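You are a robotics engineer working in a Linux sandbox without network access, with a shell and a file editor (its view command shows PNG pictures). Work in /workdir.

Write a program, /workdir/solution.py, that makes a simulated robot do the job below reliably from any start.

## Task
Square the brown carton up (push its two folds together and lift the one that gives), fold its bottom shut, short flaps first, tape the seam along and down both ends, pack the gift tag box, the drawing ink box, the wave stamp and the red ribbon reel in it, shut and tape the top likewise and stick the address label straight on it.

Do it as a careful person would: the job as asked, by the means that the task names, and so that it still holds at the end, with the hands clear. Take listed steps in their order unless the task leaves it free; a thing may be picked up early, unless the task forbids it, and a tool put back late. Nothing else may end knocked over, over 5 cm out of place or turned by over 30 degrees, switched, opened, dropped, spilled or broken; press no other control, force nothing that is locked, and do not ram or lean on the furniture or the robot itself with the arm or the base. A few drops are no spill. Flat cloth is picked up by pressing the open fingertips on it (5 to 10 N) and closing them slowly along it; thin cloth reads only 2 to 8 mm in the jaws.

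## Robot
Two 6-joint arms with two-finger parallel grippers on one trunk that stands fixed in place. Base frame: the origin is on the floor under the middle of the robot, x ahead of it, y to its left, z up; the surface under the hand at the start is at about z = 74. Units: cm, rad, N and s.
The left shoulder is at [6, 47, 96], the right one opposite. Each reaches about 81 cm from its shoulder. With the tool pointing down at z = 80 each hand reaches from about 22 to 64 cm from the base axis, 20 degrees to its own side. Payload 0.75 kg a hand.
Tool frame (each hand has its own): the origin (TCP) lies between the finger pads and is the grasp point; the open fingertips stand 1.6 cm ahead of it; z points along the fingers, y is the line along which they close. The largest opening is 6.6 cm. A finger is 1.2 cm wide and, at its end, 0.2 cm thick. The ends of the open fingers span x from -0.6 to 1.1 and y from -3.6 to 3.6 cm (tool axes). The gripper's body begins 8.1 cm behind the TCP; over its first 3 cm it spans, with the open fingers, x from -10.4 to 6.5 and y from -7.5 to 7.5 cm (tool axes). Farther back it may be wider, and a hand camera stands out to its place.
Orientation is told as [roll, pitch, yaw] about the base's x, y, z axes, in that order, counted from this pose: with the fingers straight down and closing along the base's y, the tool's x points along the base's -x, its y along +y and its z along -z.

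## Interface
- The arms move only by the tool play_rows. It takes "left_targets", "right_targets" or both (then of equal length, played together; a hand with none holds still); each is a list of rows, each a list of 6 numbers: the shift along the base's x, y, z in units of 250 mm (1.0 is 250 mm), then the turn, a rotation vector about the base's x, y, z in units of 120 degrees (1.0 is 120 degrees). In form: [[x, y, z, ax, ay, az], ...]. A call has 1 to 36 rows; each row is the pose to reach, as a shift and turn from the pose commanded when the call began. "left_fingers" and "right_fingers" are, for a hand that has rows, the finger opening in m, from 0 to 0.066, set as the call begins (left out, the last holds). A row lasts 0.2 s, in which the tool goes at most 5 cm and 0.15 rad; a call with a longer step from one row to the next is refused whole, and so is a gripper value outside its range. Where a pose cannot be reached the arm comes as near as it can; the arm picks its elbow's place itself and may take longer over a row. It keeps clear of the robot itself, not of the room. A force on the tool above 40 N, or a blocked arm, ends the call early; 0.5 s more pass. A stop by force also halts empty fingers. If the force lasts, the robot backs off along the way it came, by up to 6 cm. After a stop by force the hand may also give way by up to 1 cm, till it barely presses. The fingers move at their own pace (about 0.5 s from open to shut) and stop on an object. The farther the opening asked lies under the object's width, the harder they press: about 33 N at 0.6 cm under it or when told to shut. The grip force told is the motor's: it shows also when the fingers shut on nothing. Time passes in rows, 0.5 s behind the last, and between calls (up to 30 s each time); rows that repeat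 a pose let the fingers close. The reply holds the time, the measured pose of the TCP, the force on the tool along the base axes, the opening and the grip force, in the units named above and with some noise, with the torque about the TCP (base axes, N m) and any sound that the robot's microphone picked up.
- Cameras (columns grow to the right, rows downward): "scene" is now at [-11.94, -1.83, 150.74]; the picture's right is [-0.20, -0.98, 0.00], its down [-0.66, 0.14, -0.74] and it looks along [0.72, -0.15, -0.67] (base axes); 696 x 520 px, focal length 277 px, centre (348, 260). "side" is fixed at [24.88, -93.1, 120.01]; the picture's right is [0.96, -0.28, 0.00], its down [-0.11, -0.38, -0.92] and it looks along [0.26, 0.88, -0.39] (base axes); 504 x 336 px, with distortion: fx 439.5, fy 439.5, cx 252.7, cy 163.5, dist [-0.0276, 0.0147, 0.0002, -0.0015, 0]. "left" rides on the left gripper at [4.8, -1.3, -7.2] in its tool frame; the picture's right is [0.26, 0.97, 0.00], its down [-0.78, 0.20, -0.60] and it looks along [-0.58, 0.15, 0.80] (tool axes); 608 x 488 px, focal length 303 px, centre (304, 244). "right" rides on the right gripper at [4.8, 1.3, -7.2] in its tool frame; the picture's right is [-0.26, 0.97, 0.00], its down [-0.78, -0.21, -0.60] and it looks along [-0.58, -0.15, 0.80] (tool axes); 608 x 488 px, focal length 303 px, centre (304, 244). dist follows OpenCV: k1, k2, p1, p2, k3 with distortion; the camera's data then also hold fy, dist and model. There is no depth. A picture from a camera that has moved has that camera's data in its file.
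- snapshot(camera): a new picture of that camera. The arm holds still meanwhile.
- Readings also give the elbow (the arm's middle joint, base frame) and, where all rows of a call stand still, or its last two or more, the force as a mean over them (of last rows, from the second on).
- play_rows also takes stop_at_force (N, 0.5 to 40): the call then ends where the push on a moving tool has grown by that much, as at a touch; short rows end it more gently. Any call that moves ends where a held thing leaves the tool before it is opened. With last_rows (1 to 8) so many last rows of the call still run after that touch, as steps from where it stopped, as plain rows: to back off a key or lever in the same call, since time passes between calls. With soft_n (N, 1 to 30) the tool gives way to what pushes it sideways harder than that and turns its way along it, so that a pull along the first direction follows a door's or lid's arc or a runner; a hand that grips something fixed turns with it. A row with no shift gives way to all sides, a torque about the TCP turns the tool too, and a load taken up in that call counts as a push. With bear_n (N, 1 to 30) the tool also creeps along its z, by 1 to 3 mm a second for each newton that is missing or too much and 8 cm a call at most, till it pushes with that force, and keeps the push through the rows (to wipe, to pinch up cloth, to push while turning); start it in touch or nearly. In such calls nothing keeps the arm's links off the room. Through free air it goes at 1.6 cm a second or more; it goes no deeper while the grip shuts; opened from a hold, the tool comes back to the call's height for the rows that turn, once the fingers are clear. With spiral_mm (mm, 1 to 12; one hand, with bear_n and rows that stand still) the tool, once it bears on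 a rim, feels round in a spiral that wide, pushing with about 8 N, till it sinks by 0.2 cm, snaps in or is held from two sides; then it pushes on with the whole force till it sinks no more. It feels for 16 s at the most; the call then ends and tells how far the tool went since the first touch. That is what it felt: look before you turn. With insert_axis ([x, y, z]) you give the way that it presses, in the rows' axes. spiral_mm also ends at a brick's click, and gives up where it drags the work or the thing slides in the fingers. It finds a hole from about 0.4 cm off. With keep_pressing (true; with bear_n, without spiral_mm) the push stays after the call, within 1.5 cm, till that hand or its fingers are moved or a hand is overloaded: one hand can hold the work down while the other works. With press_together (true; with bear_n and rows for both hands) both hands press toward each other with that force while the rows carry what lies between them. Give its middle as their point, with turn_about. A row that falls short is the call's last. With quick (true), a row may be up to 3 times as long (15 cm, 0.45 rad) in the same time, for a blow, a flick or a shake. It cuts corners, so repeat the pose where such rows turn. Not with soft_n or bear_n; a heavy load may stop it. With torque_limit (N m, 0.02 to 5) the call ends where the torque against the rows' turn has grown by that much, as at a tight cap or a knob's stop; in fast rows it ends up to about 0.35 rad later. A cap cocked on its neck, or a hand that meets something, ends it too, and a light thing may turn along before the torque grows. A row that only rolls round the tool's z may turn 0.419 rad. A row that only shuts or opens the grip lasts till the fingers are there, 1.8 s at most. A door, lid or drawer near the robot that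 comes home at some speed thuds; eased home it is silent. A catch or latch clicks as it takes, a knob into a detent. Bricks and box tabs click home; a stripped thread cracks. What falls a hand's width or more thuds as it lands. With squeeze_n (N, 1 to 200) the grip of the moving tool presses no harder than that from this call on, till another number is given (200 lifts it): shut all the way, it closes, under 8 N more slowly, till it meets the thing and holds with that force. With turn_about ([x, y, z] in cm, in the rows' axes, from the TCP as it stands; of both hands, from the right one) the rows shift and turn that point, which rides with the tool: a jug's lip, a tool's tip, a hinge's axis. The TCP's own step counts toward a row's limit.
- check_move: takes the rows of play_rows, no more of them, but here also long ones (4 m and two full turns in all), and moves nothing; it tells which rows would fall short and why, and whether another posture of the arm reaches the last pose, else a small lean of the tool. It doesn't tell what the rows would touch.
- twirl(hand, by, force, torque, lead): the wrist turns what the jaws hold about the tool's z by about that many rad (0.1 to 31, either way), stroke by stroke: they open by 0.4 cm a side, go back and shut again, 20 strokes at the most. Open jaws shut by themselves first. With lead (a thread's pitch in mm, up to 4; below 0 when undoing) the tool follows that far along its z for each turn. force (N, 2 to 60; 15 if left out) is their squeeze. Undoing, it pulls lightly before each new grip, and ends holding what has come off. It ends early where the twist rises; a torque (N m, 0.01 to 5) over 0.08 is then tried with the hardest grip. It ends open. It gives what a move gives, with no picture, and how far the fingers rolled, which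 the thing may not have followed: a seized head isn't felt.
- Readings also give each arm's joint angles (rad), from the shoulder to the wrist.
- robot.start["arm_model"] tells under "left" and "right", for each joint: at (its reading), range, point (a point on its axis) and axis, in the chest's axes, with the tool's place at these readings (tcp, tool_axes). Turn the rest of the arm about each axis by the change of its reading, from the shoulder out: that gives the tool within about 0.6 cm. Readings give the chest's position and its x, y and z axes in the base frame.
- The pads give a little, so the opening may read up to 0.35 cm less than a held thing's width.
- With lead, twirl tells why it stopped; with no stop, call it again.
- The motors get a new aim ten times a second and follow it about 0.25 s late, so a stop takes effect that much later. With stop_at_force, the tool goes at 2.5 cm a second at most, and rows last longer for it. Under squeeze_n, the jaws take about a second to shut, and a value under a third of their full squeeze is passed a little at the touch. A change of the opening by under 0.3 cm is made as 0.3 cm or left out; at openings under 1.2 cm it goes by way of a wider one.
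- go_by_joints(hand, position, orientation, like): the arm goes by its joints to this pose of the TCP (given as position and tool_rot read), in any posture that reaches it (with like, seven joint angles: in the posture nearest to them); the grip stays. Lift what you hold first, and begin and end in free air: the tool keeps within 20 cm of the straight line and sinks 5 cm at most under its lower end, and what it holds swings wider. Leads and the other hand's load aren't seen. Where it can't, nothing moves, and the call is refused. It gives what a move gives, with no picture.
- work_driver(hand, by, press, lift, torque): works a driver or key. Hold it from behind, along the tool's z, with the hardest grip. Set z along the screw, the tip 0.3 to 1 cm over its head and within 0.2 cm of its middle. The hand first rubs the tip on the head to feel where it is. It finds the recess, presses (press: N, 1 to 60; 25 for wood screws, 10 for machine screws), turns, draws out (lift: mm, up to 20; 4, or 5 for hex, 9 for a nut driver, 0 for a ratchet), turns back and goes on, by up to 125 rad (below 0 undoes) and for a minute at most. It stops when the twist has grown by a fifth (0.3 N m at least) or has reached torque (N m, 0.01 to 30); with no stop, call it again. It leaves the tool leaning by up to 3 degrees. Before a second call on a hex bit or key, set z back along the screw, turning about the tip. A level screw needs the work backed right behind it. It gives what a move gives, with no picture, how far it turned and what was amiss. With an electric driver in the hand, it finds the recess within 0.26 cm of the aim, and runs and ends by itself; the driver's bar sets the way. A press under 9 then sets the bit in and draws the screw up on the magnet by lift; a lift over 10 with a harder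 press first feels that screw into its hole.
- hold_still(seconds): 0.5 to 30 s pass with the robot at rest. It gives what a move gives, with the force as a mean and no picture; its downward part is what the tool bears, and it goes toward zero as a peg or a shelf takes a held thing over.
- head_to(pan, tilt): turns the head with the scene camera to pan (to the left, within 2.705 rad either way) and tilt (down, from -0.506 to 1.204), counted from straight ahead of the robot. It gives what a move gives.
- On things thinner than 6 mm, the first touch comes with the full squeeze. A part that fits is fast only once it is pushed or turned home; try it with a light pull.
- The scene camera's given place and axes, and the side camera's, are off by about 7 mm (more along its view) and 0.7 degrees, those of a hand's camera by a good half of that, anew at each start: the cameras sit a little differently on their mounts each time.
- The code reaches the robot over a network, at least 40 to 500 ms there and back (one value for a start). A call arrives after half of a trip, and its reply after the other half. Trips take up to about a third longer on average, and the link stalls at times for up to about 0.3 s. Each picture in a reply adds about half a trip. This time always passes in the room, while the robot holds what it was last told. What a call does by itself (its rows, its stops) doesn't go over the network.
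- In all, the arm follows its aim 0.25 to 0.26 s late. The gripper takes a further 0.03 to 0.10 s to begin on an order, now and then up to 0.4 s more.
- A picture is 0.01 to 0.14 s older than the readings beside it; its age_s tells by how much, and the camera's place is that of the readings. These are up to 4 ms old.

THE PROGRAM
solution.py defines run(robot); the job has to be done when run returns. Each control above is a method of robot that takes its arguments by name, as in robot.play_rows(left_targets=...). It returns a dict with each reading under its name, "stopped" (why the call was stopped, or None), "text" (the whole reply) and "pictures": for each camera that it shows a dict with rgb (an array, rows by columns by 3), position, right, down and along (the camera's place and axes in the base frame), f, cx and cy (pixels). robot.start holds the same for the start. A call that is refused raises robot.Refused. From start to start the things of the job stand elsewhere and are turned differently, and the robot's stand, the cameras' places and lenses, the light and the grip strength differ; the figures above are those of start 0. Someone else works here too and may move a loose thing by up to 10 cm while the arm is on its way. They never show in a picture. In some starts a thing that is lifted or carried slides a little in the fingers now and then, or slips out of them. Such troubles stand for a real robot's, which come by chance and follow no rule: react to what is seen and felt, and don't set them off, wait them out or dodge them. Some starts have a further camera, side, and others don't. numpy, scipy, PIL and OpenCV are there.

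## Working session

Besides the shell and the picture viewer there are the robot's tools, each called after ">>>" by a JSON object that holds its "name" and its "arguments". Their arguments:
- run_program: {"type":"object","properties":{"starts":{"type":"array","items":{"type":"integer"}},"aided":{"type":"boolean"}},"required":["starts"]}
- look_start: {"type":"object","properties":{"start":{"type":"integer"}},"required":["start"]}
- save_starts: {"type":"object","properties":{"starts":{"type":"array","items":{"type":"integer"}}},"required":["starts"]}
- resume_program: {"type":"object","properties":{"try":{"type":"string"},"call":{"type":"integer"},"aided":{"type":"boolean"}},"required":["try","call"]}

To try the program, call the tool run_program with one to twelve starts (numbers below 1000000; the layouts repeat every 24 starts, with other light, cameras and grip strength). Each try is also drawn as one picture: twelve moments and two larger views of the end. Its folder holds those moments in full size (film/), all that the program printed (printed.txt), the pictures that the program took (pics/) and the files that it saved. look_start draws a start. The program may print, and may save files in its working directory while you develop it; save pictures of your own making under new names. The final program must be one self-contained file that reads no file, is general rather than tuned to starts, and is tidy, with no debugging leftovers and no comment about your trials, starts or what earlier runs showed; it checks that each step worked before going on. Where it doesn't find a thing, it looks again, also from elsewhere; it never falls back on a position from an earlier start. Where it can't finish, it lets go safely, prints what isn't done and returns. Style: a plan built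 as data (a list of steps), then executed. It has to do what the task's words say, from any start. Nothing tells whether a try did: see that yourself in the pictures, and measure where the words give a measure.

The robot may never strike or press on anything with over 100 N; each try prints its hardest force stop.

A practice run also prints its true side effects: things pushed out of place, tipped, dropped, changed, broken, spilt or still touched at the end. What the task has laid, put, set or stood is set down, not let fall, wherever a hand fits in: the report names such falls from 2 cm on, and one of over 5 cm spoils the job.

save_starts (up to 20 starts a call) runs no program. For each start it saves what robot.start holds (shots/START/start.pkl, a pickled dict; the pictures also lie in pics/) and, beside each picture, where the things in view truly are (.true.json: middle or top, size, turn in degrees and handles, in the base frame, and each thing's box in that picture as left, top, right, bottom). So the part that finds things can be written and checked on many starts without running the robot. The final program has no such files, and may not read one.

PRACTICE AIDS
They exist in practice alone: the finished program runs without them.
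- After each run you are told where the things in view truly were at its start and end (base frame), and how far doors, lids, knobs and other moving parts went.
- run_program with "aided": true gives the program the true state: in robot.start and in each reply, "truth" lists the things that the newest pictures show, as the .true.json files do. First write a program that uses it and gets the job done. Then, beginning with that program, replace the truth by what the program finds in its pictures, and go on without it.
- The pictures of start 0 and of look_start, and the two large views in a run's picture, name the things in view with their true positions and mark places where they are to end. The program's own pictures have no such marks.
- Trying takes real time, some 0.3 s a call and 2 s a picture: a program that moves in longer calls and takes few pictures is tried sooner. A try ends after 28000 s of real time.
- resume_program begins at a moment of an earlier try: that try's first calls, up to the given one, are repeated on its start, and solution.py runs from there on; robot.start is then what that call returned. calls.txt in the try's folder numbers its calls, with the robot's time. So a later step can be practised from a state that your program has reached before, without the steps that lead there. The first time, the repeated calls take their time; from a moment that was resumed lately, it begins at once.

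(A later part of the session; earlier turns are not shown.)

```bash
cd /workdir; cat src/a_geometry.py src/e_job.py src/z_plan.py
```

```text
"""Square up, fold, tape, pack, shut and label a carton with two arms.

Lengths are in cm and forces in N.  Headings, tilts and flap angles are in degrees, joint angles in rad.
"""
import itertools
import math
import re
from dataclasses import dataclass, field, replace

import cv2
import numpy as np
from scipy.optimize import least_squares
from scipy.spatial.transform import Rotation

# ---------------------------------------------------------------- geometry

UP = np.array([0.0, 0.0, 1.0])
NONE = np.zeros(3)
TABLE = 74.0
TOOL_DOWN = np.diag([-1.0, 1.0, -1.0])
TIP = 1.6


class Trouble(Exception):
    """A step did not go as planned."""


def vec(*values):
    return np.array(values, float)


def norm(v):
    return float(np.linalg.norm(v))


def unit(v):
    return v / norm(v)


def sind(degrees):
    return math.sin(math.radians(degrees))


def cosd(degrees):
    return math.cos(math.radians(degrees))


def tand(degrees):
    return math.tan(math.radians(degrees))


def wrap(degrees, period=360):
    return (degrees + period / 2) % period - period / 2


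def level(heading):
    """The level unit vector with this heading."""
    return vec(cosd(heading), sind(heading), 0)


def heading_of(v):
    return math.degrees(math.atan2(v[1], v[0]))


def at_height(point, z):
    return vec(point[0], point[1], z)


def rot_y(a):
    c, s = math.cos(a), math.sin(a)
    return np.array([[c, 0, s], [0, 1.0, 0], [-s, 0, c]])


def rot_z(a):
    c, s = math.cos(a), math.sin(a)
    return np.array([[c, -s, 0], [s, c, 0], [0, 0, 1.0]])


def yawed(degrees):
    return rot_z(math.radians(degrees))


def exp_rot(v):
    return cv2.Rodrigues(np.asarray(v, float))[0]


def log_rot(matrix):
    return Rotation.from_matrix(matrix).as_rotvec()


def roll_pitch_yaw(matrix):
    yaw = math.atan2(matrix[1, 0], matrix[0, 0])
    rest = rot_z(-yaw) @ matrix
    return [math.atan2(-rest[1, 2], rest[1, 1]), math.atan2(-rest[2, 0], rest[0, 0]), yaw]


def about(axis, degrees):
    return exp_rot(axis * math.radians(degrees))


def aim(heading, tilt, roll=0.0):
    """Tool axes that lean from straight down toward a heading, then roll about the fingers."""
    return yawed(heading) @ rot_y(math.radians(180 - tilt)) @ yawed(roll)


def tip_at(point, axes):
    """The tool pose that puts the fingertips at a point."""
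    return point - axes[:, 2] * TIP, axes


def shifted(pose, shift):
    return pose[0] + shift, pose[1]


def gap(a, b):
    """The distance and the angle between two poses."""
    return norm(a[0] - b[0]), math.acos(np.clip((np.sum(a[1] * b[1]) - 1) / 2, -1, 1))


def between(a, b, count):
    """Evenly spaced poses after a, up to b."""
    turn = log_rot(b[1] @ a[1].T)
    return [(a[0] + (b[0] - a[0]) * i / count, exp_rot(turn * i / count) @ a[1]) for i in range(1, count + 1)]


def cuboid(xs, ys, zs):
    return np.array([[x, y, z] for x in xs for y in ys for z in zs], float)


def drum(x, y, radius, zs, sides=20):
    return np.array([[x + radius * cosd(a), y + radius * sind(a), z] for a in np.arange(sides) * 360 / sides for z in zs])


# ---------------------------------------------------------------- looking

HEAD = dict(pan=-0.3, tilt=0.9)
PARK = {'left': (vec(31, 27, 103), aim(-30, 15)), 'right': (vec(34, -52, 103), aim(0, 15))}
LOW_FLOOR = 83.0


def remounted(view, mount):
    """A camera's (eye, axes), shifted and turned on its mount."""
    return view[0] + view[1] @ mount[:3], view[1] @ exp_rot(np.radians(mount[3:]))


def carried(view, first, last):
    """A camera's (eye, axes) after the hand that bears it has gone from one pose to another."""
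    turn = last[1] @ first[1].T
    return last[0] + turn @ (view[0] - first[0]), turn @ view[1]


class Job(Motion):
    """The robot with all that it has found out so far."""

    def __init__(self, robot):
        super().__init__(robot)
        self.table_colours = {}
        self.mounts = dict.fromkeys(('scene', *HANDS), np.zeros(6))
        self.goods, self.held = [replace(goods) for goods in GOODS], dict.fromkeys(HANDS)
        self.edge = self.label = self.gun = self.gun_home = self.gun_grip = self.gun_hold = self.tube = self.box = None
        self.floor = LOW_FLOOR

    def look(self, camera='scene'):
        picture = Picture(self.robot.snapshot(camera=camera)['pictures'][camera], self.table_colours.get(camera))
        self.table_colours[camera] = picture.table
        picture.eye, picture.axes = remounted((picture.eye, picture.axes), self.mounts[camera])
        if camera in HANDS:
            arm = self.arms[camera]
            picture.eye, picture.axes = carried((picture.eye + arm.offset, picture.axes), arm.as_read(arm.joints), arm.pose)
            finger = np.vstack([cuboid((-0.7, 1.2), (-0.4, 0.6), (2.0,)), cuboid((-2.5, 2.6), (-1.2, 4.5), (-5,))]) + vec(0, arm.width / 2, 0)
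            picture.hidden_only_by([arm.pose[0] + (finger * (1, side, 1)) @ arm.pose[1].T for side in (1, -1)])
        if self.edge:
            picture.crop(self.edge)
        return picture

    def park(self, *hands):
        """Take these hands out of the view; one that arrives off its mark is told its pose anew."""
        hands = [hand for hand in hands or HANDS if gap(self.arms[hand].goal, PARK[hand])[0] > 1.5]
        if hands:
            self.travel({hand: PARK[hand] for hand in hands}, self.floor)
        for arm in map(self.arms.get, hands):
            if arm.load is None and gap(arm.pose, arm.goal)[0] > 0.45:
                self.by_joints(arm, arm.goal, arm.joints)


def front_edge(picture):
    """The x at which the table top begins."""
    xs, ys = np.meshgrid(np.arange(20, 46, 0.25), np.arange(-60, 15, 1.0), indexing='ij')
    top = sample(picture.paint('table'), picture.project(np.dstack([xs, ys, np.full_like(xs, TABLE)]))) > 0.5
    begins = np.array([top[i:i + 8].all(0) & ~top[i - 1] for i in range(4, len(top) - 8)])
    votes = np.convolve(begins.sum(1), np.ones(5), 'same')
    if votes.max() < 8:
        raise Trouble("the table's edge is not to be seen")
    return float(xs[4 + votes.argmax(), 0])


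def fit_goods(picture, goods, guess, reach):
    turning = goods.period > 15
    fit = locate(picture, goods.shape, guess, reach, range(0, goods.period, 15), (2, 2, 15 * turning, 0))
    return refine(picture, goods.shape, fit.values, (1, 1, 8 * turning, 0.4), slack=0.7) if picture.eye[2] < 115 else fit


def find_goods(picture, goods, guess, reach):
    fit = fit_goods(picture, goods, guess, reach)
    return fit.values if fit.good else None


def find_gun(picture, guess, reach):
    fit = locate(picture, gun_shape, np.append(guess, GUN_MIDDLE), reach, range(-45, 46, 5), (2, 2, 6, 0))
    if picture.eye[2] < 115:
        fit = refine(picture, gun_shape, fit.values, (1, 1, 4, 0.5), slack=0.8)
    return fit.values[:3] if fit.good else None


def find_label(picture, guess, reach):
    fit = locate(picture, label_shape, guess, reach, range(-45, 46, 5), (2, 2, 8, 0), on_dark=True)
    return fit.values if fit.good and fit.edges > 0.7 else None


def find_flat_carton(picture):
    fit = locate(picture, tube_shape, vec(48, -14, 0, 2, TABLE), 18, range(-50, 51, 5), (2, 2, 6, 0, 0))
    return fit.values if fit.good else None


def views(job):
    """Pictures of the table from one place after the other."""
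    job.park()
    yield job.look()
    for hand, x, y in (('left', 42, 10), ('right', 44, -50), ('right', 52, -20), ('left', 50, 20), ('right', 42, -78)):
        heading = heading_of(vec(x, y, 0) - job.arms[hand].shoulder)
        job.travel({hand: (vec(x, y, 102), aim(heading, 10))}, job.floor, {hand: WIDEST})
        yield job.look(hand)
        yield job.look()
        job.park()


def survey(job):
    job.edge = job.tube = job.gun = job.label = None
    for goods in job.goods:
        goods.place = None
    for picture in views(job):
        if job.edge is None:
            job.edge = front_edge(picture)
            picture.crop(job.edge)
        if job.tube is None:
            job.tube = find_flat_carton(picture)
        if job.gun is None:
            job.gun = find_gun(picture, vec(44, -52, 5), 16)
        if job.label is None:
            job.label = find_label(picture, vec(61, 9, 0, LABEL_HEIGHT), 12)
        for goods in job.goods:
            if goods.place is None:
                goods.place = find_goods(picture, goods, vec(48, 0, 0, TABLE), 28)
        if all(found is not None for found in (job.tube, job.gun, job.label, *(goods.place for goods in job.goods))):
            return
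    raise Trouble('not all things are to be seen')


# ---------------------------------------------------------------- calibration

# The joints read off in patterns that nearly cancel at the fingertips, and a little each by itself.
MISREADINGS = np.radians([(-1.1, 0, 0, 3.5, 0, 0), (0, 0.4, -0.6, 0, 1.7, 0), (0, 0, 0, 0, 0, 2.2), *np.eye(6)[:3] * 0.35])
# Where the hands look from: x, y, z, heading, tilt.
LOOKOUTS = {'left': [(38, 8, 99, -35, 0), (38, -3, 95, -60, 20), (46, 6, 94, -90, 32), (30, -2, 95, -20, 20)],
            'right': [(38, -28, 99, 45, -5), (32, -24, 96, 0, 15), (46, -42, 95, 90, 25), (44, -12, 95, 55, 10)]}
# The unknowns: the three cameras' mounts, the two arms' misreadings, then the shift and turn of each thing.
MOUNT, MISREAD, THINGS = {'scene': slice(0, 6), 'left': slice(6, 12), 'right': slice(12, 18)}, {'left': slice(18, 24), 'right': slice(24, 30)}, 30


def sight(picture, camera, parts_of, arm=None):
    """A picture, and parts as it shows them if the unknowns have given values.  arm: the one that has carried the camera there."""
    joints, pose = (arm.joints, arm.pose) if arm else (None, None)
    ahead = [((part - picture.eye) @ picture.axes[:, 2]).min() > 3 for _, part in parts_of(np.zeros(60))]

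    def shape(unknowns):
        eye, axes = remounted((picture.eye, picture.axes), unknowns[MOUNT[camera]])
        if arm:
            eye, axes = carried((eye, axes), pose, arm.chain(joints + unknowns[MISREAD[camera]] @ MISREADINGS)[0])
        return [(names, picture.eye + (part - eye) @ axes @ picture.axes.T) for names, part in itertools.compress(parts_of(unknowns), ahead)]
    return picture, shape


def calibrate(job):
    """Find the things, and from how all cameras see them, how the joints misread and how the cameras sit."""
    job.robot.head_to(**HEAD)
    job.take_stock()
    survey(job)
    things = [(tube_shape, job.tube), (label_shape, job.label)] + [(goods.shape, goods.place) for goods in job.goods]

    def table_top(unknowns):
        return [part for (shape, place), by in zip(things, unknowns[THINGS:].reshape(-1, 3)) for part in shape(np.append(place[:3] + by, place[3:]))]

    job.park()
    sights = [sight(job.look(), 'scene', table_top)]
    for hand, arm in job.arms.items():
        for x, y, z, heading, tilt in LOOKOUTS[hand]:
            job.travel({hand: (vec(x, y, z), aim(heading, tilt))}, LOW_FLOOR + 5, {hand: WIDEST})
            job.stay([hand], 1)
            picture = job.look(hand)
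            sights.append(sight(picture, hand, table_top, arm))
        fingers = fingertip_parts(arm.pose, arm.width)
        sights.append(sight(picture, hand, lambda _, parts=fingers: parts))
        job.park()
    spread = np.r_[0.5, 0.5, 1, 0.5, 0.5, 0.5, np.tile((0.3, 0.3, 0.5, 0.3, 0.3, 0.3), 2), np.ones(12), np.tile((3, 3, 5), len(things))]
    unknowns, shares = adjust(sights, 0 * spread, spread, (8, 6, 5, 4, 3, 2, 1.2, 0.7, 0.4, 0.2))
    for camera in job.mounts:
        job.mounts[camera] = job.mounts[camera] + unknowns[MOUNT[camera]]
    for hand, arm in job.arms.items():
        change = unknowns[MISREAD[hand]] @ MISREADINGS
        arm.misread, arm.joints = arm.misread + change, arm.joints + change
        arm.pose = arm.chain(arm.joints)[0]
    job.take_stock()
    log('calib', *[np.degrees(arm.misread) for arm in job.arms.values()], [round(edges * 100) for edges, _ in shares])
    if np.median([edges for edges, _ in shares]) < 0.6:
        raise Trouble('the pictures do not agree')
    survey(job)


# ---------------------------------------------------------------- the plan

ATTEMPTS = 4
PLAN = [
    ('find the things and calibrate the arms', calibrate),
    ('move the tape gun aside', park_gun),
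    ('move the near goods aside', move_aside, ('right',)),
    ('lay the flat carton out', lay_out_carton),
    ('move the other goods aside', move_aside, HANDS),
    ('square the carton up', square_carton),
    ('stand it on its top flaps', stand_up),
    ('fold the short bottom flaps', fold_short_flaps),
    ('fold the near long bottom flap', fold_long_flap, 1, (1.8, 2.7, 3.2, 3.5)),
    ('fold the far long bottom flap', fold_long_flap, 0, (3.5,) * 4),
    ('tape the bottom', tape_seam),
    ('lay the tape gun aside', park_gun),
    ('check the bottom tape', check_tape, park_gun),
    ('turn the carton over', turn_over),
    ('spread its long flaps', spread_flaps),
    ('pack the gift tag box', pack, 'gift tag box', 4.7, 2.8, 25, 2),
    ('pack the drawing ink box', pack, 'drawing ink box', 0, -3.7, 0, 0),
    ('pack the wave stamp', pack, 'wave stamp', -4, 2.8, -22, 0),
    ('pack the red ribbon reel', pack, 'red ribbon reel', 0, 3.2, 0, 0),
    ('turn its ends to the hands', turn_round),
    ('fold the short top flaps', fold_short_flaps),
    ('fold the near long top flap', fold_long_flap, 1, (1.8, 2.7, 3.2, 3.5)),
    ('fold the far long top flap', fold_long_flap, 0, (3.5,) * 4),
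    ('tape the top', tape_seam),
    ('put the tape gun back', return_gun),
    ('check the top tape', check_tape, return_gun),
    ('slide the carton away from the label feeder', drag_box, -16, -29),
    ('take the address label', take_label),
    ('lay the label on the top', lay_label),
    ('press the label down', press_label),
    ('check the label with the hands clear', check_label),
]


def note_loss(job, hand):
    """What a hand held has slipped out: it is to be looked for."""
    arm = job.arms[hand]
    if job.held[hand]:
        job.held[hand][0].place = None
    else:
        job.gun = vec(*(arm.pose[0] - gun_axes(job) @ job.gun_hold[0])[:2], heading_of(gun_axes(job)[:, 0]))
    arm.load = job.held[hand] = None


def recover(job):
    """Let go of the carton, bring both hands into free air and set down the goods that they hold."""
    for arm in job.arms.values():
        arm.trim = arm.bearing = NONE
    job.stay(HANDS, 4, push=dict.fromkeys(HANDS, NONE))
    for hand, arm in job.arms.items():
        if arm.load is not None and arm.width < 1.2:
            note_loss(job, hand)
        if arm.load is None and arm.width > 0.1 and arm.squeeze > 4:
            job.grip(hand, arm.width + 1.5)
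        if arm.load is None and arm.goal[0][2] < job.floor:
            job.shift(hand, UP * 2 - arm.goal[1][:, 2] * 2, speed=6)
    job.lift(HANDS, job.floor + 2)
    job.take_stock()
    for hand in HANDS:
        if job.held[hand]:
            set_down(job, hand)


def leave_off(job):
    if job.right.load is not None:
        return_gun(job)
    job.park()


def attempt(job, what, act, *arguments):
    try:
        act(job, *arguments)
        return True
    except Exception as trouble:
        print(f'Trouble in "{what}": {trouble}')
        return False


def execute(job, plan):
    for number, step in enumerate(plan):
        for _ in range(ATTEMPTS):
            if attempt(job, *step):
                break
            any(attempt(job, 'recover', recover) for _ in range(ATTEMPTS))
        else:
            attempt(job, 'leave off', leave_off)
            print('Not done:', '; '.join(what for what, *_ in plan[number:]))
            return
    print('All steps are done.')


def run(robot):
    execute(Job(robot), PLAN)
```

```bash
cd /workdir; cat src/g_carton.py
```

```text
# ---------------------------------------------------------------- squaring the carton

FLAT_Y, FLAT_HEADING = -16.5, 18.0
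ASTRIDE = 3.0


def on_flat(tube, along, across, z=TABLE + 1.6):
    return placed(vec(along, across, 0), tube, z)


def lay_out_carton(job):
    """Slide the flat carton to where both hands reach its folds, pressing on it with the fingertips."""
    wanted = vec(max(42.5, job.edge + 8.5), FLAT_Y, FLAT_HEADING)
    for _ in range(7):
        job.park()
        tube = find_flat_carton(job.look())
        if tube is None:
            raise Trouble('the flat carton is not to be seen')
        job.tube = tube
        distance, turn = norm(tube[:2] - wanted[:2]), wanted[2] - tube[2]
        log('flat', tube); tc()
        if distance < 1.8 and abs(turn) < 6:
            return
        stages = [tube[:3] + (wanted - tube[:3]) * share for share in np.linspace(0, 1, 5)]
        spots = {'left': (-3, 6, -62, 42), 'right': (-3, -16, 45, 25)}
        ways = {hand: [tip_at(on_flat(stage, along, across), aim(heading, tilt)) for stage in stages]
                for hand, (along, across, heading, tilt) in spots.items()}
        if job.left.posture_for(ways['left'])[0] < 0.05 or distance > 5:
            ways = {'right': [tip_at(on_flat(vec(*stage[:2], tube[2]), 0, -7), aim(45, 25)) for stage in stages]}
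        job.travel({hand: [shifted(way[0], UP * 2)] + way for hand, way in ways.items()}, job.floor, dict.fromkeys(ways, 0))
        drag(job, ways, 7)
    raise Trouble('the flat carton does not slide into place')


def fold_point(tube, angle):
    """The outside of the upper right fold when the side walls stand at this angle."""
    across = -LENGTH / 2 - WIDTH * cosd(angle) - np.interp(angle, (0, 90, 150), (0.3, 0.2, 0))
    return on_flat(tube, 0, across, TABLE + BOARD + WIDTH * sind(angle) + np.interp(angle, (2, 40, 90), (-0.1, 0.2, 0.35)))


def right_hand_at(tube, point, tilt, width):
    """The right hand leaning to the left, with its front fingertip at a point and the other one behind and below it."""
    front = level(tube[2] + 90) * cosd(tilt) + UP * sind(tilt)
    return tip_at(point - front * (width / 2 + 0.1), aim(tube[2] + 90, tilt, -90))


def astride(tube, angle, back=0.0, above=0.0):
    """The right hand with one fingertip on the top wall and the other finger against the fold."""
    tilt = np.interp(angle, (90, 150), (42, 22))
    overlap = ASTRIDE * (cosd(tilt) + sind(tilt) / tand(max(angle, 90 - tilt)))
    point = at_height(fold_point(tube, angle), TABLE + 2 * BOARD + WIDTH * sind(angle) + above)
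    return right_hand_at(tube, point + level(tube[2] + 90) * (overlap - back), tilt, ASTRIDE)


def facing_fold(tube, angle, distance):
    """The open right hand with the fold midway between its fingertips, so far ahead of them."""
    axes = aim(tube[2] + 90, 42, -90)
    return tip_at(fold_point(tube, angle) - axes[:, 2] * distance, axes)


def left_stop(tube, tilt, back=0.0):
    """The left fingertips on the table at the lower left fold."""
    return tip_at(on_flat(tube, 0, LENGTH / 2 + 0.4 + back, TABLE + 0.1), aim(FLAT_HEADING - 100, tilt, -90))


def wall_angle(job, reach=4, turns=(0,)):
    """Find the carton lying on its side; returns how far its side walls stand open."""
    picture = job.look()
    fits = [locate(picture, tube_shape, vec(*job.tube[:3], angle, TABLE), reach, turns, (2, 2, 5, 12, 0)) for angle in (2, 18, 34, 55, 76, 94)]
    fit = max(fits, key=lambda fit: fit.edges * fit.fill)
    fit = refine(picture, tube_shape, fit.values, (1, 1, 3, 8, 0), slack=1)
    log('tube', fit.values, fit.edges, fit.fill, fit.shown); tc()
    if not fit.good or fit.edges < 0.65:
        raise Trouble('the carton is not to be seen')
    job.tube = fit.values
    job.floor = max(LOW_FLOOR, TABLE + WIDTH * sind(min(job.tube[3], 90)) + 4)
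    return job.tube[3]


def find_tube(job):
    job.park()
    return wall_angle(job, 13, range(-40, 41, 8))


def lift_fold(job):
    """Push the two folds of the flat carton together and lift the right one, till it stays somewhat open."""
    tube = job.tube
    leftward, stop = level(tube[2] + 90), left_stop(tube, 31)
    first = right_hand_at(tube, fold_point(tube, 2), 32, 1.3)
    first = shifted(first, UP * (TABLE + TIP * cosd(32) + 0.85 * sind(32) - first[0][2]))
    outside = {'left': left_stop(tube, 31, 1.7), 'right': shifted(first, -leftward * 1.7)}
    job.travel({'left': [shifted(outside['left'], UP * 4), stop, left_stop(tube, 43)],
                'right': [shifted(outside['right'], UP * 4)] + [astride(tube, angle) for angle in (10, 60, 110, 140)]},
               LOW_FLOOR, {'left': 0, 'right': 1.3})
    job.settle(*HANDS)
    job.press(outside, 2)
    job.move({'left': stop, 'right': first}, speed=2, hold=1, push={'left': -leftward * 3 - UP * 3, 'right': leftward * 3 - UP})
    job.stay(HANDS, 6, push={'left': -leftward * 17 - UP * 7, 'right': leftward * 17})
    arms('folds')
    job.floor = TABLE + WIDTH + 4
    for angle, force, speed in ((7, 17, 2), (14, 13, 2.5), (25, 11, 3), (40, 9, 4), (55, 7, 4), (68, 6, 4), (45, 2, 6)):
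        push = unit(stop[0] - fold_point(tube, angle)) * force
        job.move({'left': stop, 'right': right_hand_at(tube, fold_point(tube, angle), 32, 1.3)}, speed=speed, hold=1,
                 push={'left': -at_height(push, 0) - UP * 6, 'right': push})
    job.move({'right': right_hand_at(tube, fold_point(tube, 20) - leftward * 2, 32, 1.3)}, speed=6, push={'right': NONE})
    job.stay(['left'], 2, push={'left': NONE})
    job.move({'left': shifted(stop, leftward * 3 + UP * 5), 'right': facing_fold(tube, 25, 7)}, fingers={'right': 5.5})
    if wall_angle(job, 10) < 10:
        raise Trouble('the fold has not lifted')


def push_back(job):
    """Push the carton back to the right where it has crept away."""
    tube = job.tube
    way = [left_stop(tube, 45, back) for back in (2.5, FLAT_Y - tube[1])]
    job.travel({'left': [shifted(way[0], UP * 3)] + way}, job.floor, {'left': 0})
    job.settle('left')
    job.press({'left': way[0]}, 2)
    job.move({'left': way[1]}, speed=5, hold=1, push={'left': NONE})
    job.move({'left': shifted(left_stop(tube, 45, FLAT_Y - tube[1] + 4), UP * 3)}, speed=8)
    tube[:2] += level(tube[2] + 90)[:2] * (FLAT_Y - tube[1])


def straddle_fold(job):
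    """Put the left hand at the lower left fold as a stop, and the right one astride the upper right fold."""
    tube = job.tube
    angle, stop = tube[3], left_stop(tube, 43)
    job.travel({'left': [shifted(left_stop(tube, 43, 2), UP * 4), stop],
                'right': [facing_fold(tube, angle, 5)] + [astride(tube, stage) for stage in (angle, 90, 140)]},
               job.floor, {'left': 0, 'right': 5.5})
    job.settle(*HANDS)
    job.press({'left': left_stop(tube, 43, 2)}, 2)
    job.move({'left': stop, 'right': facing_fold(tube, angle, 1)}, speed=4, push={'left': -UP * 2})
    job.move({'right': facing_fold(tube, angle, -1.5)}, speed=4)
    job.move({'right': astride(tube, angle, 0.5)}, speed=3, fingers={'right': ASTRIDE})


def push_open(job):
    """Push the side walls upright, then bear on the top so that the carton stays without the stop."""
    tube, arm = job.tube, job.right
    leftward, stop = level(tube[2] + 90), left_stop(tube, 43)

    def push_to(angle):
        force = np.interp(angle, (20, 60), (7, 5))
        job.move({'left': stop, 'right': astride(tube, angle)}, speed=4,
                 push={'left': -leftward * force - UP * 2, 'right': leftward * force - UP * np.interp(angle, (30, 86), (1, 8))})
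        arms(f'{angle:.0f}')

    job.floor = TABLE + WIDTH + 4
    for angle in np.linspace(tube[3], 92, math.ceil(abs(92 - tube[3]) / 15) + 1):
        push_to(angle)
    seen = wall_angle(job)
    if seen < 70:
        raise Trouble('the side walls have not come up')
    if seen < 88:
        angle += 92 - seen
        push_to(angle)
    for _ in range(6):
        job.stay(HANDS, 3, push={'left': NONE, 'right': leftward * 5 - UP * 12})
        arms('bear', ['right'])
        if arm.force[2] > 17:
            break
        arm.trim = arm.trim - UP * np.clip((21 - arm.force[2]) / 15, 0.3, 0.8)
    job.move({'left': [shifted(stop, leftward + UP * 0.7), shifted(stop, leftward * 14 + UP * 12)]}, speed=12)
    job.tube = tube
    arms('left off'); tc(snap=True)
    return angle


def bend(job, angle):
    """Bend the carton past square as far as it goes and let it spring back."""
    tube, arm = job.tube, job.right
    for stage in np.linspace(angle, 139, 6)[1:]:
        arm.trim = arm.trim * np.interp(stage, (110, 135), (1, 0.6))
        push = level(tube[2] + 90) * np.interp(stage, (90, 115), (5, 2)) - UP * np.interp(stage, (100, 135), (12, 9))
        job.move({'right': astride(tube, stage)}, speed=5, push={'right': push})
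        arms(f'{stage:.0f}', ['right'])
    job.stay(['right'], 15)
    arms('over', ['right']); tc(snap=True)
    arm.trim = NONE
    job.move({'right': [astride(tube, 139 - 54 * share, 1.5 * share, 2 * share) for share in np.linspace(0.2, 1, 5)]},
             speed=7, push={'right': NONE}, fingers={'right': 5})
    job.move({'right': facing_fold(tube, 88, 7)}, fingers={'right': WIDEST})


def square_carton(job):
    for _ in range(7):
        angle = find_tube(job)
        if angle > 85:
            return
        if job.tube[1] > FLAT_Y + 9:
            push_back(job)
            continue
        if angle < 10:
            lift_fold(job)
        straddle_fold(job)
        bend(job, push_open(job))
    raise Trouble('the carton does not stay square')


# ---------------------------------------------------------------- turning the carton

ON_FLAPS, ON_BOTTOM, HALF_HEIGHT = TABLE + 12.1, TABLE + 5.25, 5.25


@dataclass
class Box:
    """The standing carton; folds as in box_shape."""
    middle: np.ndarray
    heading: float
    skew: float = 0.0
    folds: np.ndarray = field(default_factory=lambda: np.zeros(4))

    @property
    def along(self):
        return level(self.heading)

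    @property
    def across(self):
        return level(self.heading + 90)

    @property
    def top(self):
        return self.middle + UP * HALF_HEIGHT

    def hinge(self, flap):
        """The middle of an upper flap's hinge and the way out of the carton there."""
        sign, across = (1, -1)[flap % 2], level(self.heading + 90 - self.skew)
        if flap < 2:
            return self.middle + across * sign * (WIDTH + BOARD) / 2 + UP * LONG_HINGE, self.across * sign
        return self.middle + self.along * sign * (LENGTH + BOARD) / 2 + UP * SHORT_HINGE, np.cross(across, UP) * sign


def fit_box(picture, box, reach, turn):
    shape, guess = box_shape(box.middle[2]), vec(*box.middle[:2], box.heading, 0, *box.folds)
    guesses = [search(picture, shape, guess, reach, turns) for turns in ([0], range(-turn, turn + 1, 6))]
    guesses += [guesses[0] + np.eye(8)[2] * turn for turn in (-8, 8)]
    fits = [refine(picture, shape, start, (2, 2, 8, 8, 10, 10, 10, 10), slack=2) for start in guesses]
    return refine(picture, shape, max(fits, key=lambda fit: fit.edges * fit.fill).values, (1, 1, 5, 5, 8, 8, 8, 8), slack=1)


def is_clear(fit):
    log('box', fit.values, fit.edges, fit.fill, fit.shown); tc()
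    return fit.good and fit.edges > 0.65


def find_box(job, park=HANDS):
    if park:
        job.park(*park)
    for reach, turn in ((12, 30), (28, 84)):
        fit = fit_box(job.look(), job.box, reach, turn)
        if is_clear(fit):
            break
    if not fit.good:
        raise Trouble('the carton is not to be seen')
    job.box = Box(at_height(fit.values, job.box.middle[2]), fit.values[2], fit.values[3], fit.values[4:])
    job.floor = job.box.middle[2] + LONG_HINGE + FLAP * max(0, *map(cosd, job.box.folds)) + 2.5
    return job.box


def check_unmoved(job):
    """With the hands nearly there, make sure that the carton still stands where it was seen."""
    box = job.box
    fit = fit_box(job.look(), box, 12, 30)
    if is_clear(fit) and (norm(fit.values[:2] - box.middle[:2]) > 2.5 or abs(fit.values[2] - box.heading) > 10):
        raise Trouble('the carton has been moved')


def work_spot(job, y):
    return vec(np.clip(job.edge + 9.5, 43.5, 44.5), y, 0)


def tip_up(job):
    """Pinch the near flap of the top wall and swing the carton up by a quarter turn."""
    tube = job.tube
    middle, end = on_flat(tube, 0, -WIDTH / 2 * cosd(tube[3]), TABLE + BOARD + WIDTH / 2), work_spot(job, -14.5)
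    pinch = yawed(tube[2]) @ vec(-10.7, -1 - WIDTH / 2 * cosd(tube[3]), 7.25)

    def pose(turn, clear=0.0, back=0.0):
        axes = yawed((20 - tube[2]) * turn / 90) @ about(level(tube[2] + 90), turn)
        height = TABLE + clear + (ON_FLAPS - TABLE) * sind(turn) + (BOARD + WIDTH / 2) * cosd(turn)
        return at_height(middle + (end - middle) * turn / 90, height) + axes @ (pinch - level(tube[2]) * back), axes @ aim(tube[2] + 50, 90, 90)

    carry = [pose(turn, 3) for turn in range(0, 91, 15)]
    job.travel({'right': [pose(0, back=5), pose(0)] + carry + [pose(90, -0.3)]}, job.floor, {'right': 4.5})
    job.settle('right')
    job.move({'right': pose(0)}, speed=6, hold=1)
    job.grip('right', 0, 4, squeeze_n=200)
    arms('pinched', ['right']); tc(snap=True)
    if not 0.05 < job.right.width < 0.8:
        raise Trouble('the flap is not in the fingers')
    job.box, job.floor = Box(at_height(end, ON_FLAPS), -70), ON_FLAPS + 15
    job.move({'right': carry[:4]}, speed=7, spin=0.4); tc('half', True)
    job.move({'right': carry[4:]}, speed=7, spin=0.4, hold=1); tc('up', True)
    job.move({'right': pose(90, -0.3)}, speed=3, hold=2)
    job.grip('right', 3.5, 3)
    job.move({'right': pose(90, back=5)}, speed=8)


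def stands(job):
    job.park()
    return job.box is not None and is_clear(fit_box(job.look(), job.box, 12, 30))


def stand_up(job):
    for _ in range(4):
        if stands(job):
            job.tube = None
            return
        job.box = None
        square_carton(job)
        tip_up(job)
    raise Trouble('the carton does not stand')


def each_hand(pairs):
    return {hand: [pair[hand] for pair in pairs] for hand in pairs[0]}


def swinging_way(box, shift, turn, flap, roll, lean):
    """From above an upper flap down to where it is pinched, then along with the carton.  lean: the hand's, in the flap's plane."""
    (hinge, outward), fold = box.hinge(flap), box.folds[flap]
    rise = UP * cosd(fold) - outward * sind(fold)
    axes = about(outward * cosd(fold) + UP * sind(fold), lean) @ aim(heading_of(outward), fold, roll)
    way = [(box.middle + shift * share + yawed(turn * share) @ (hinge - box.middle + rise * (FLAP - 2)), yawed(turn * share) @ axes)
           for share in np.linspace(0, 1, 7)]
    return [shifted(way[0], rise * 5), *way, shifted(way[-1], yawed(turn) @ rise * 5)]


def swing(job, spot, heading, flap):
    """Pinch a standing flap, this one if it can be reached, and slide the carton to a spot and a heading."""
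    box = job.box
    shift, turn = at_height(spot - box.middle, 0), heading - box.heading
    flaps = [k for k in dict.fromkeys((flap, 1, 0, 2, 3)) if box.folds[k] < (60 if k < 2 else 20)]
    options = []
    for k, hand, roll, lean in itertools.product(flaps, HANDS, (90, -90), (0, 20, -20)):
        way = swinging_way(box, shift, turn, k, roll, lean)
        room = job.arms[hand].posture_for(way)[0]
        liking = 1 + (k == flap) + (hand == 'right') + 3 * (box.folds[k] < 20) + 0.5 * (lean == 0)
        options.append((min(room, 0.4) + (room > 0.02) * liking, hand, way))
    _, hand, way = max(options, key=lambda option: option[0])
    job.travel({hand: way}, job.floor, {hand: 4.5})
    job.settle(hand)
    job.move({hand: way[1]}, speed=8)
    job.grip(hand, 0, 4, squeeze_n=200)
    log('pinch', hand, job.arms[hand].width)
    if not 0.05 < job.arms[hand].width < 0.8:
        raise Trouble('the flap is not in the fingers')
    job.box = Box(box.middle + shift, heading, box.skew, box.folds)
    job.move({hand: way[2:-1]}, speed=8, spin=0.5, hold=1)
    job.settle(hand, within=0.5, free=(1, 1, 0))
    job.grip(hand, 3, 2)
    job.move({hand: way[-1]})


def is_placed(job, y, heading, slack):
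    return norm((job.box.middle - work_spot(job, y))[:2]) < slack and abs(job.box.heading - heading) < 2.5 * slack


def bring_box(job, y, heading, flap, slacks=(1.8, 2.7, 3.2, 3.5)):
    for slack in slacks:
        box = find_box(job)
        if is_placed(job, y, heading, slack):
            return box
        swing(job, work_spot(job, y), heading, flap)
    raise Trouble('the carton does not come into place')


def turn_round(job):
    """Turn the carton till its ends face the hands, and count its sides from there."""
    box = bring_box(job, -14.5, 110, 3)
    box.heading, box.folds = box.heading - 180, box.folds[[1, 0, 3, 2]]


# ---------------------------------------------------------------- folding

def fold_in(job, flaps, tilt, left_turn, force, folding):
    """Fold in one or both of two opposite flaps.  folding: the hands that fold; one that does not stops the carton at the wall."""
    hinges = dict(zip(HANDS, map(job.box.hinge, flaps)))
    rests = {hand: min(0, job.box.folds[flap]) for hand, flap in zip(HANDS, flaps)}
    first = min(rests[hand] for hand in folding)

    def on_flap(hand, angle, clear=0.4, share=1.0):
        (hinge, outward), radius = hinges[hand], np.interp(angle, (0, 60, 95), (5.8, 4.9, 4.6)) * share
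        return tip_at(hinge + UP * (radius * cosd(angle) + clear * sind(angle)) - outward * (radius * sind(angle) - clear * cosd(angle)),
                      aim(heading_of(-outward) + left_turn * (hand == 'left'), tilt))

    def hands(angle, clear=0.4, drift=NONE):
        return {hand: shifted(on_flap(hand, angle, clear), drift) if hand in folding else on_flap(hand, 0, clear - 0.1, 0) for hand in HANDS}

    def lag(hand):
        return (job.arms[hand].pose[0] - job.arms[hand].goal[0]) @ hinges[hand][1]

    def keep_up():
        """Trim the commands till the soft joints have caught up."""
        for _ in range(3):
            if sum(map(lag, HANDS)) > 3 or max(norm(arm.force) for arm in job.arms.values()) > 13 + 2.2 * force:
                job.move(outside, speed=6, push=dict.fromkeys(HANDS, NONE))
                raise Trouble('the flaps do not give')
            if max(map(lag, HANDS)) < 0.5:
                return
            for hand, arm in job.arms.items():
                arm.catch_up((1, 1, hand in folding))
            job.stay(HANDS, 2)

    outside = {hand: on_flap(hand, rests[hand], 3) for hand in HANDS}
    job.travel(each_hand([outside, hands(first), hands(45), hands(98)]), job.floor, {'right': 5.4, 'left': 0 if left_turn else 5.4})
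    job.settle(*HANDS)
    check_unmoved(job)
    job.move(hands(first), speed=6)
    for angle in [*np.arange(75, first, -15)[::-1], 98]:
        pressing = force * np.interp(angle - first, (0, 35), (0.3, 1))
        drift = sum((hinges[hand][1] * max(0, lag(hand)) for hand in HANDS if hand not in folding), NONE)
        job.move(hands(angle, drift=drift * (angle < 70)), speed=4, hold=1,
                 push={hand: -pressing * (outward * cosd(angle) + UP * sind(angle) * (hand in folding)) for hand, (_, outward) in hinges.items()})
        if angle < 90:
            keep_up()
        for arm in job.arms.values():
            arm.trim = arm.trim * np.interp(angle, (30, 45, 60, 75), (1, 0.75, 0.5, 0))
    job.stay(HANDS, 8)
    arms('folded'); tc(snap=True)
    job.move(each_hand([hands(70, 1.5), hands(45, 2)]), speed=8, push=dict.fromkeys(HANDS, NONE))
    job.box.folds[[flap for hand, flap in zip(HANDS, flaps) if hand in folding]] = 50


def crease(job, flap):
    """Straddle an end wall and pinch its half-folded flap far down, so that it springs back to level; False if it did not go."""
    box = job.box
    hinge, outward = box.hinge(flap)

    def pose(width, height):
        return tip_at(hinge + box.across * 1.2 - outward * (width / 2 - max(0.3, width - 3.2)) + UP * height, aim(box.heading + 90, 8))

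    job.travel({'right': [pose(4.5, 8), pose(4.5, -3.5)]}, job.floor, {'right': 4.5})
    job.settle('right')
    job.move({'right': [pose(4.5, 4), pose(4.5, -3.5)]}, speed=6)
    for width, rows in ((3.4, 2), (2.1, 10)):
        job.move({'right': pose(width, -3.5)}, fingers={'right': width}, hold=rows, squeeze_n=14)
    arms('crease', ['right']); tc(snap=True)
    creased = job.right.width < 2.7 and job.right.pose[0][2] - job.right.goal[0][2] < 1.8
    job.move({'right': pose(4.5, -3.5)}, fingers={'right': 4.5}, hold=1)
    job.move({'right': pose(4.5, 6)}, speed=10)
    return creased


def crease_short_flaps(job):
    for flap in (2, 3):
        for _ in range(4):
            before = job.box.middle
            creased = crease(job, flap)
            if norm(find_box(job).middle - before) < 2.5 and creased:
                job.box.folds[flap] = 88
                break
        else:
            raise Trouble('a short flap does not go down')


def fold_short_flaps(job):
    for _ in range(3):
        before = bring_box(job, -14.5, -70, 1).middle
        fold_in(job, (3, 2), 58, 0, 3.5, HANDS)
        if norm(find_box(job).middle - before) < 2.5:
            return crease_short_flaps(job)
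    raise Trouble('the carton slides away from the hands')


def see_long_flap(job, flap):
    """How far a long flap has stayed folded in."""
    box, picture, which = find_box(job), job.look(), np.arange(4) == flap
    fits = [refine(picture, box_shape(box.middle[2]), vec(*box.middle[:2], box.heading, box.skew, *np.where(which, fold, box.folds)),
                   (1, 1, 3, 3, *which * 10)) for fold in range(-25, 90, 25)]
    log('flaps', *[(round(fit.values[4 + flap]), round(fit.edges * 100)) for fit in fits])
    box.folds = max(fits, key=lambda fit: fit.edges).values[4:]
    return box.folds[flap]


def fold_long_flap(job, flap, slacks):
    """The near flap comes first: half sprung back, it keeps the short flaps out of the far one's way."""
    see_long_flap(job, flap)
    for enough in (43, 43, 40, 37):
        bring_box(job, -9, -29, 1, slacks)
        fold_in(job, (0, 1), 52, 25, 7.5, (HANDS[flap],))
        if see_long_flap(job, flap) > enough:
            return
    raise Trouble('a long flap still stands')
```

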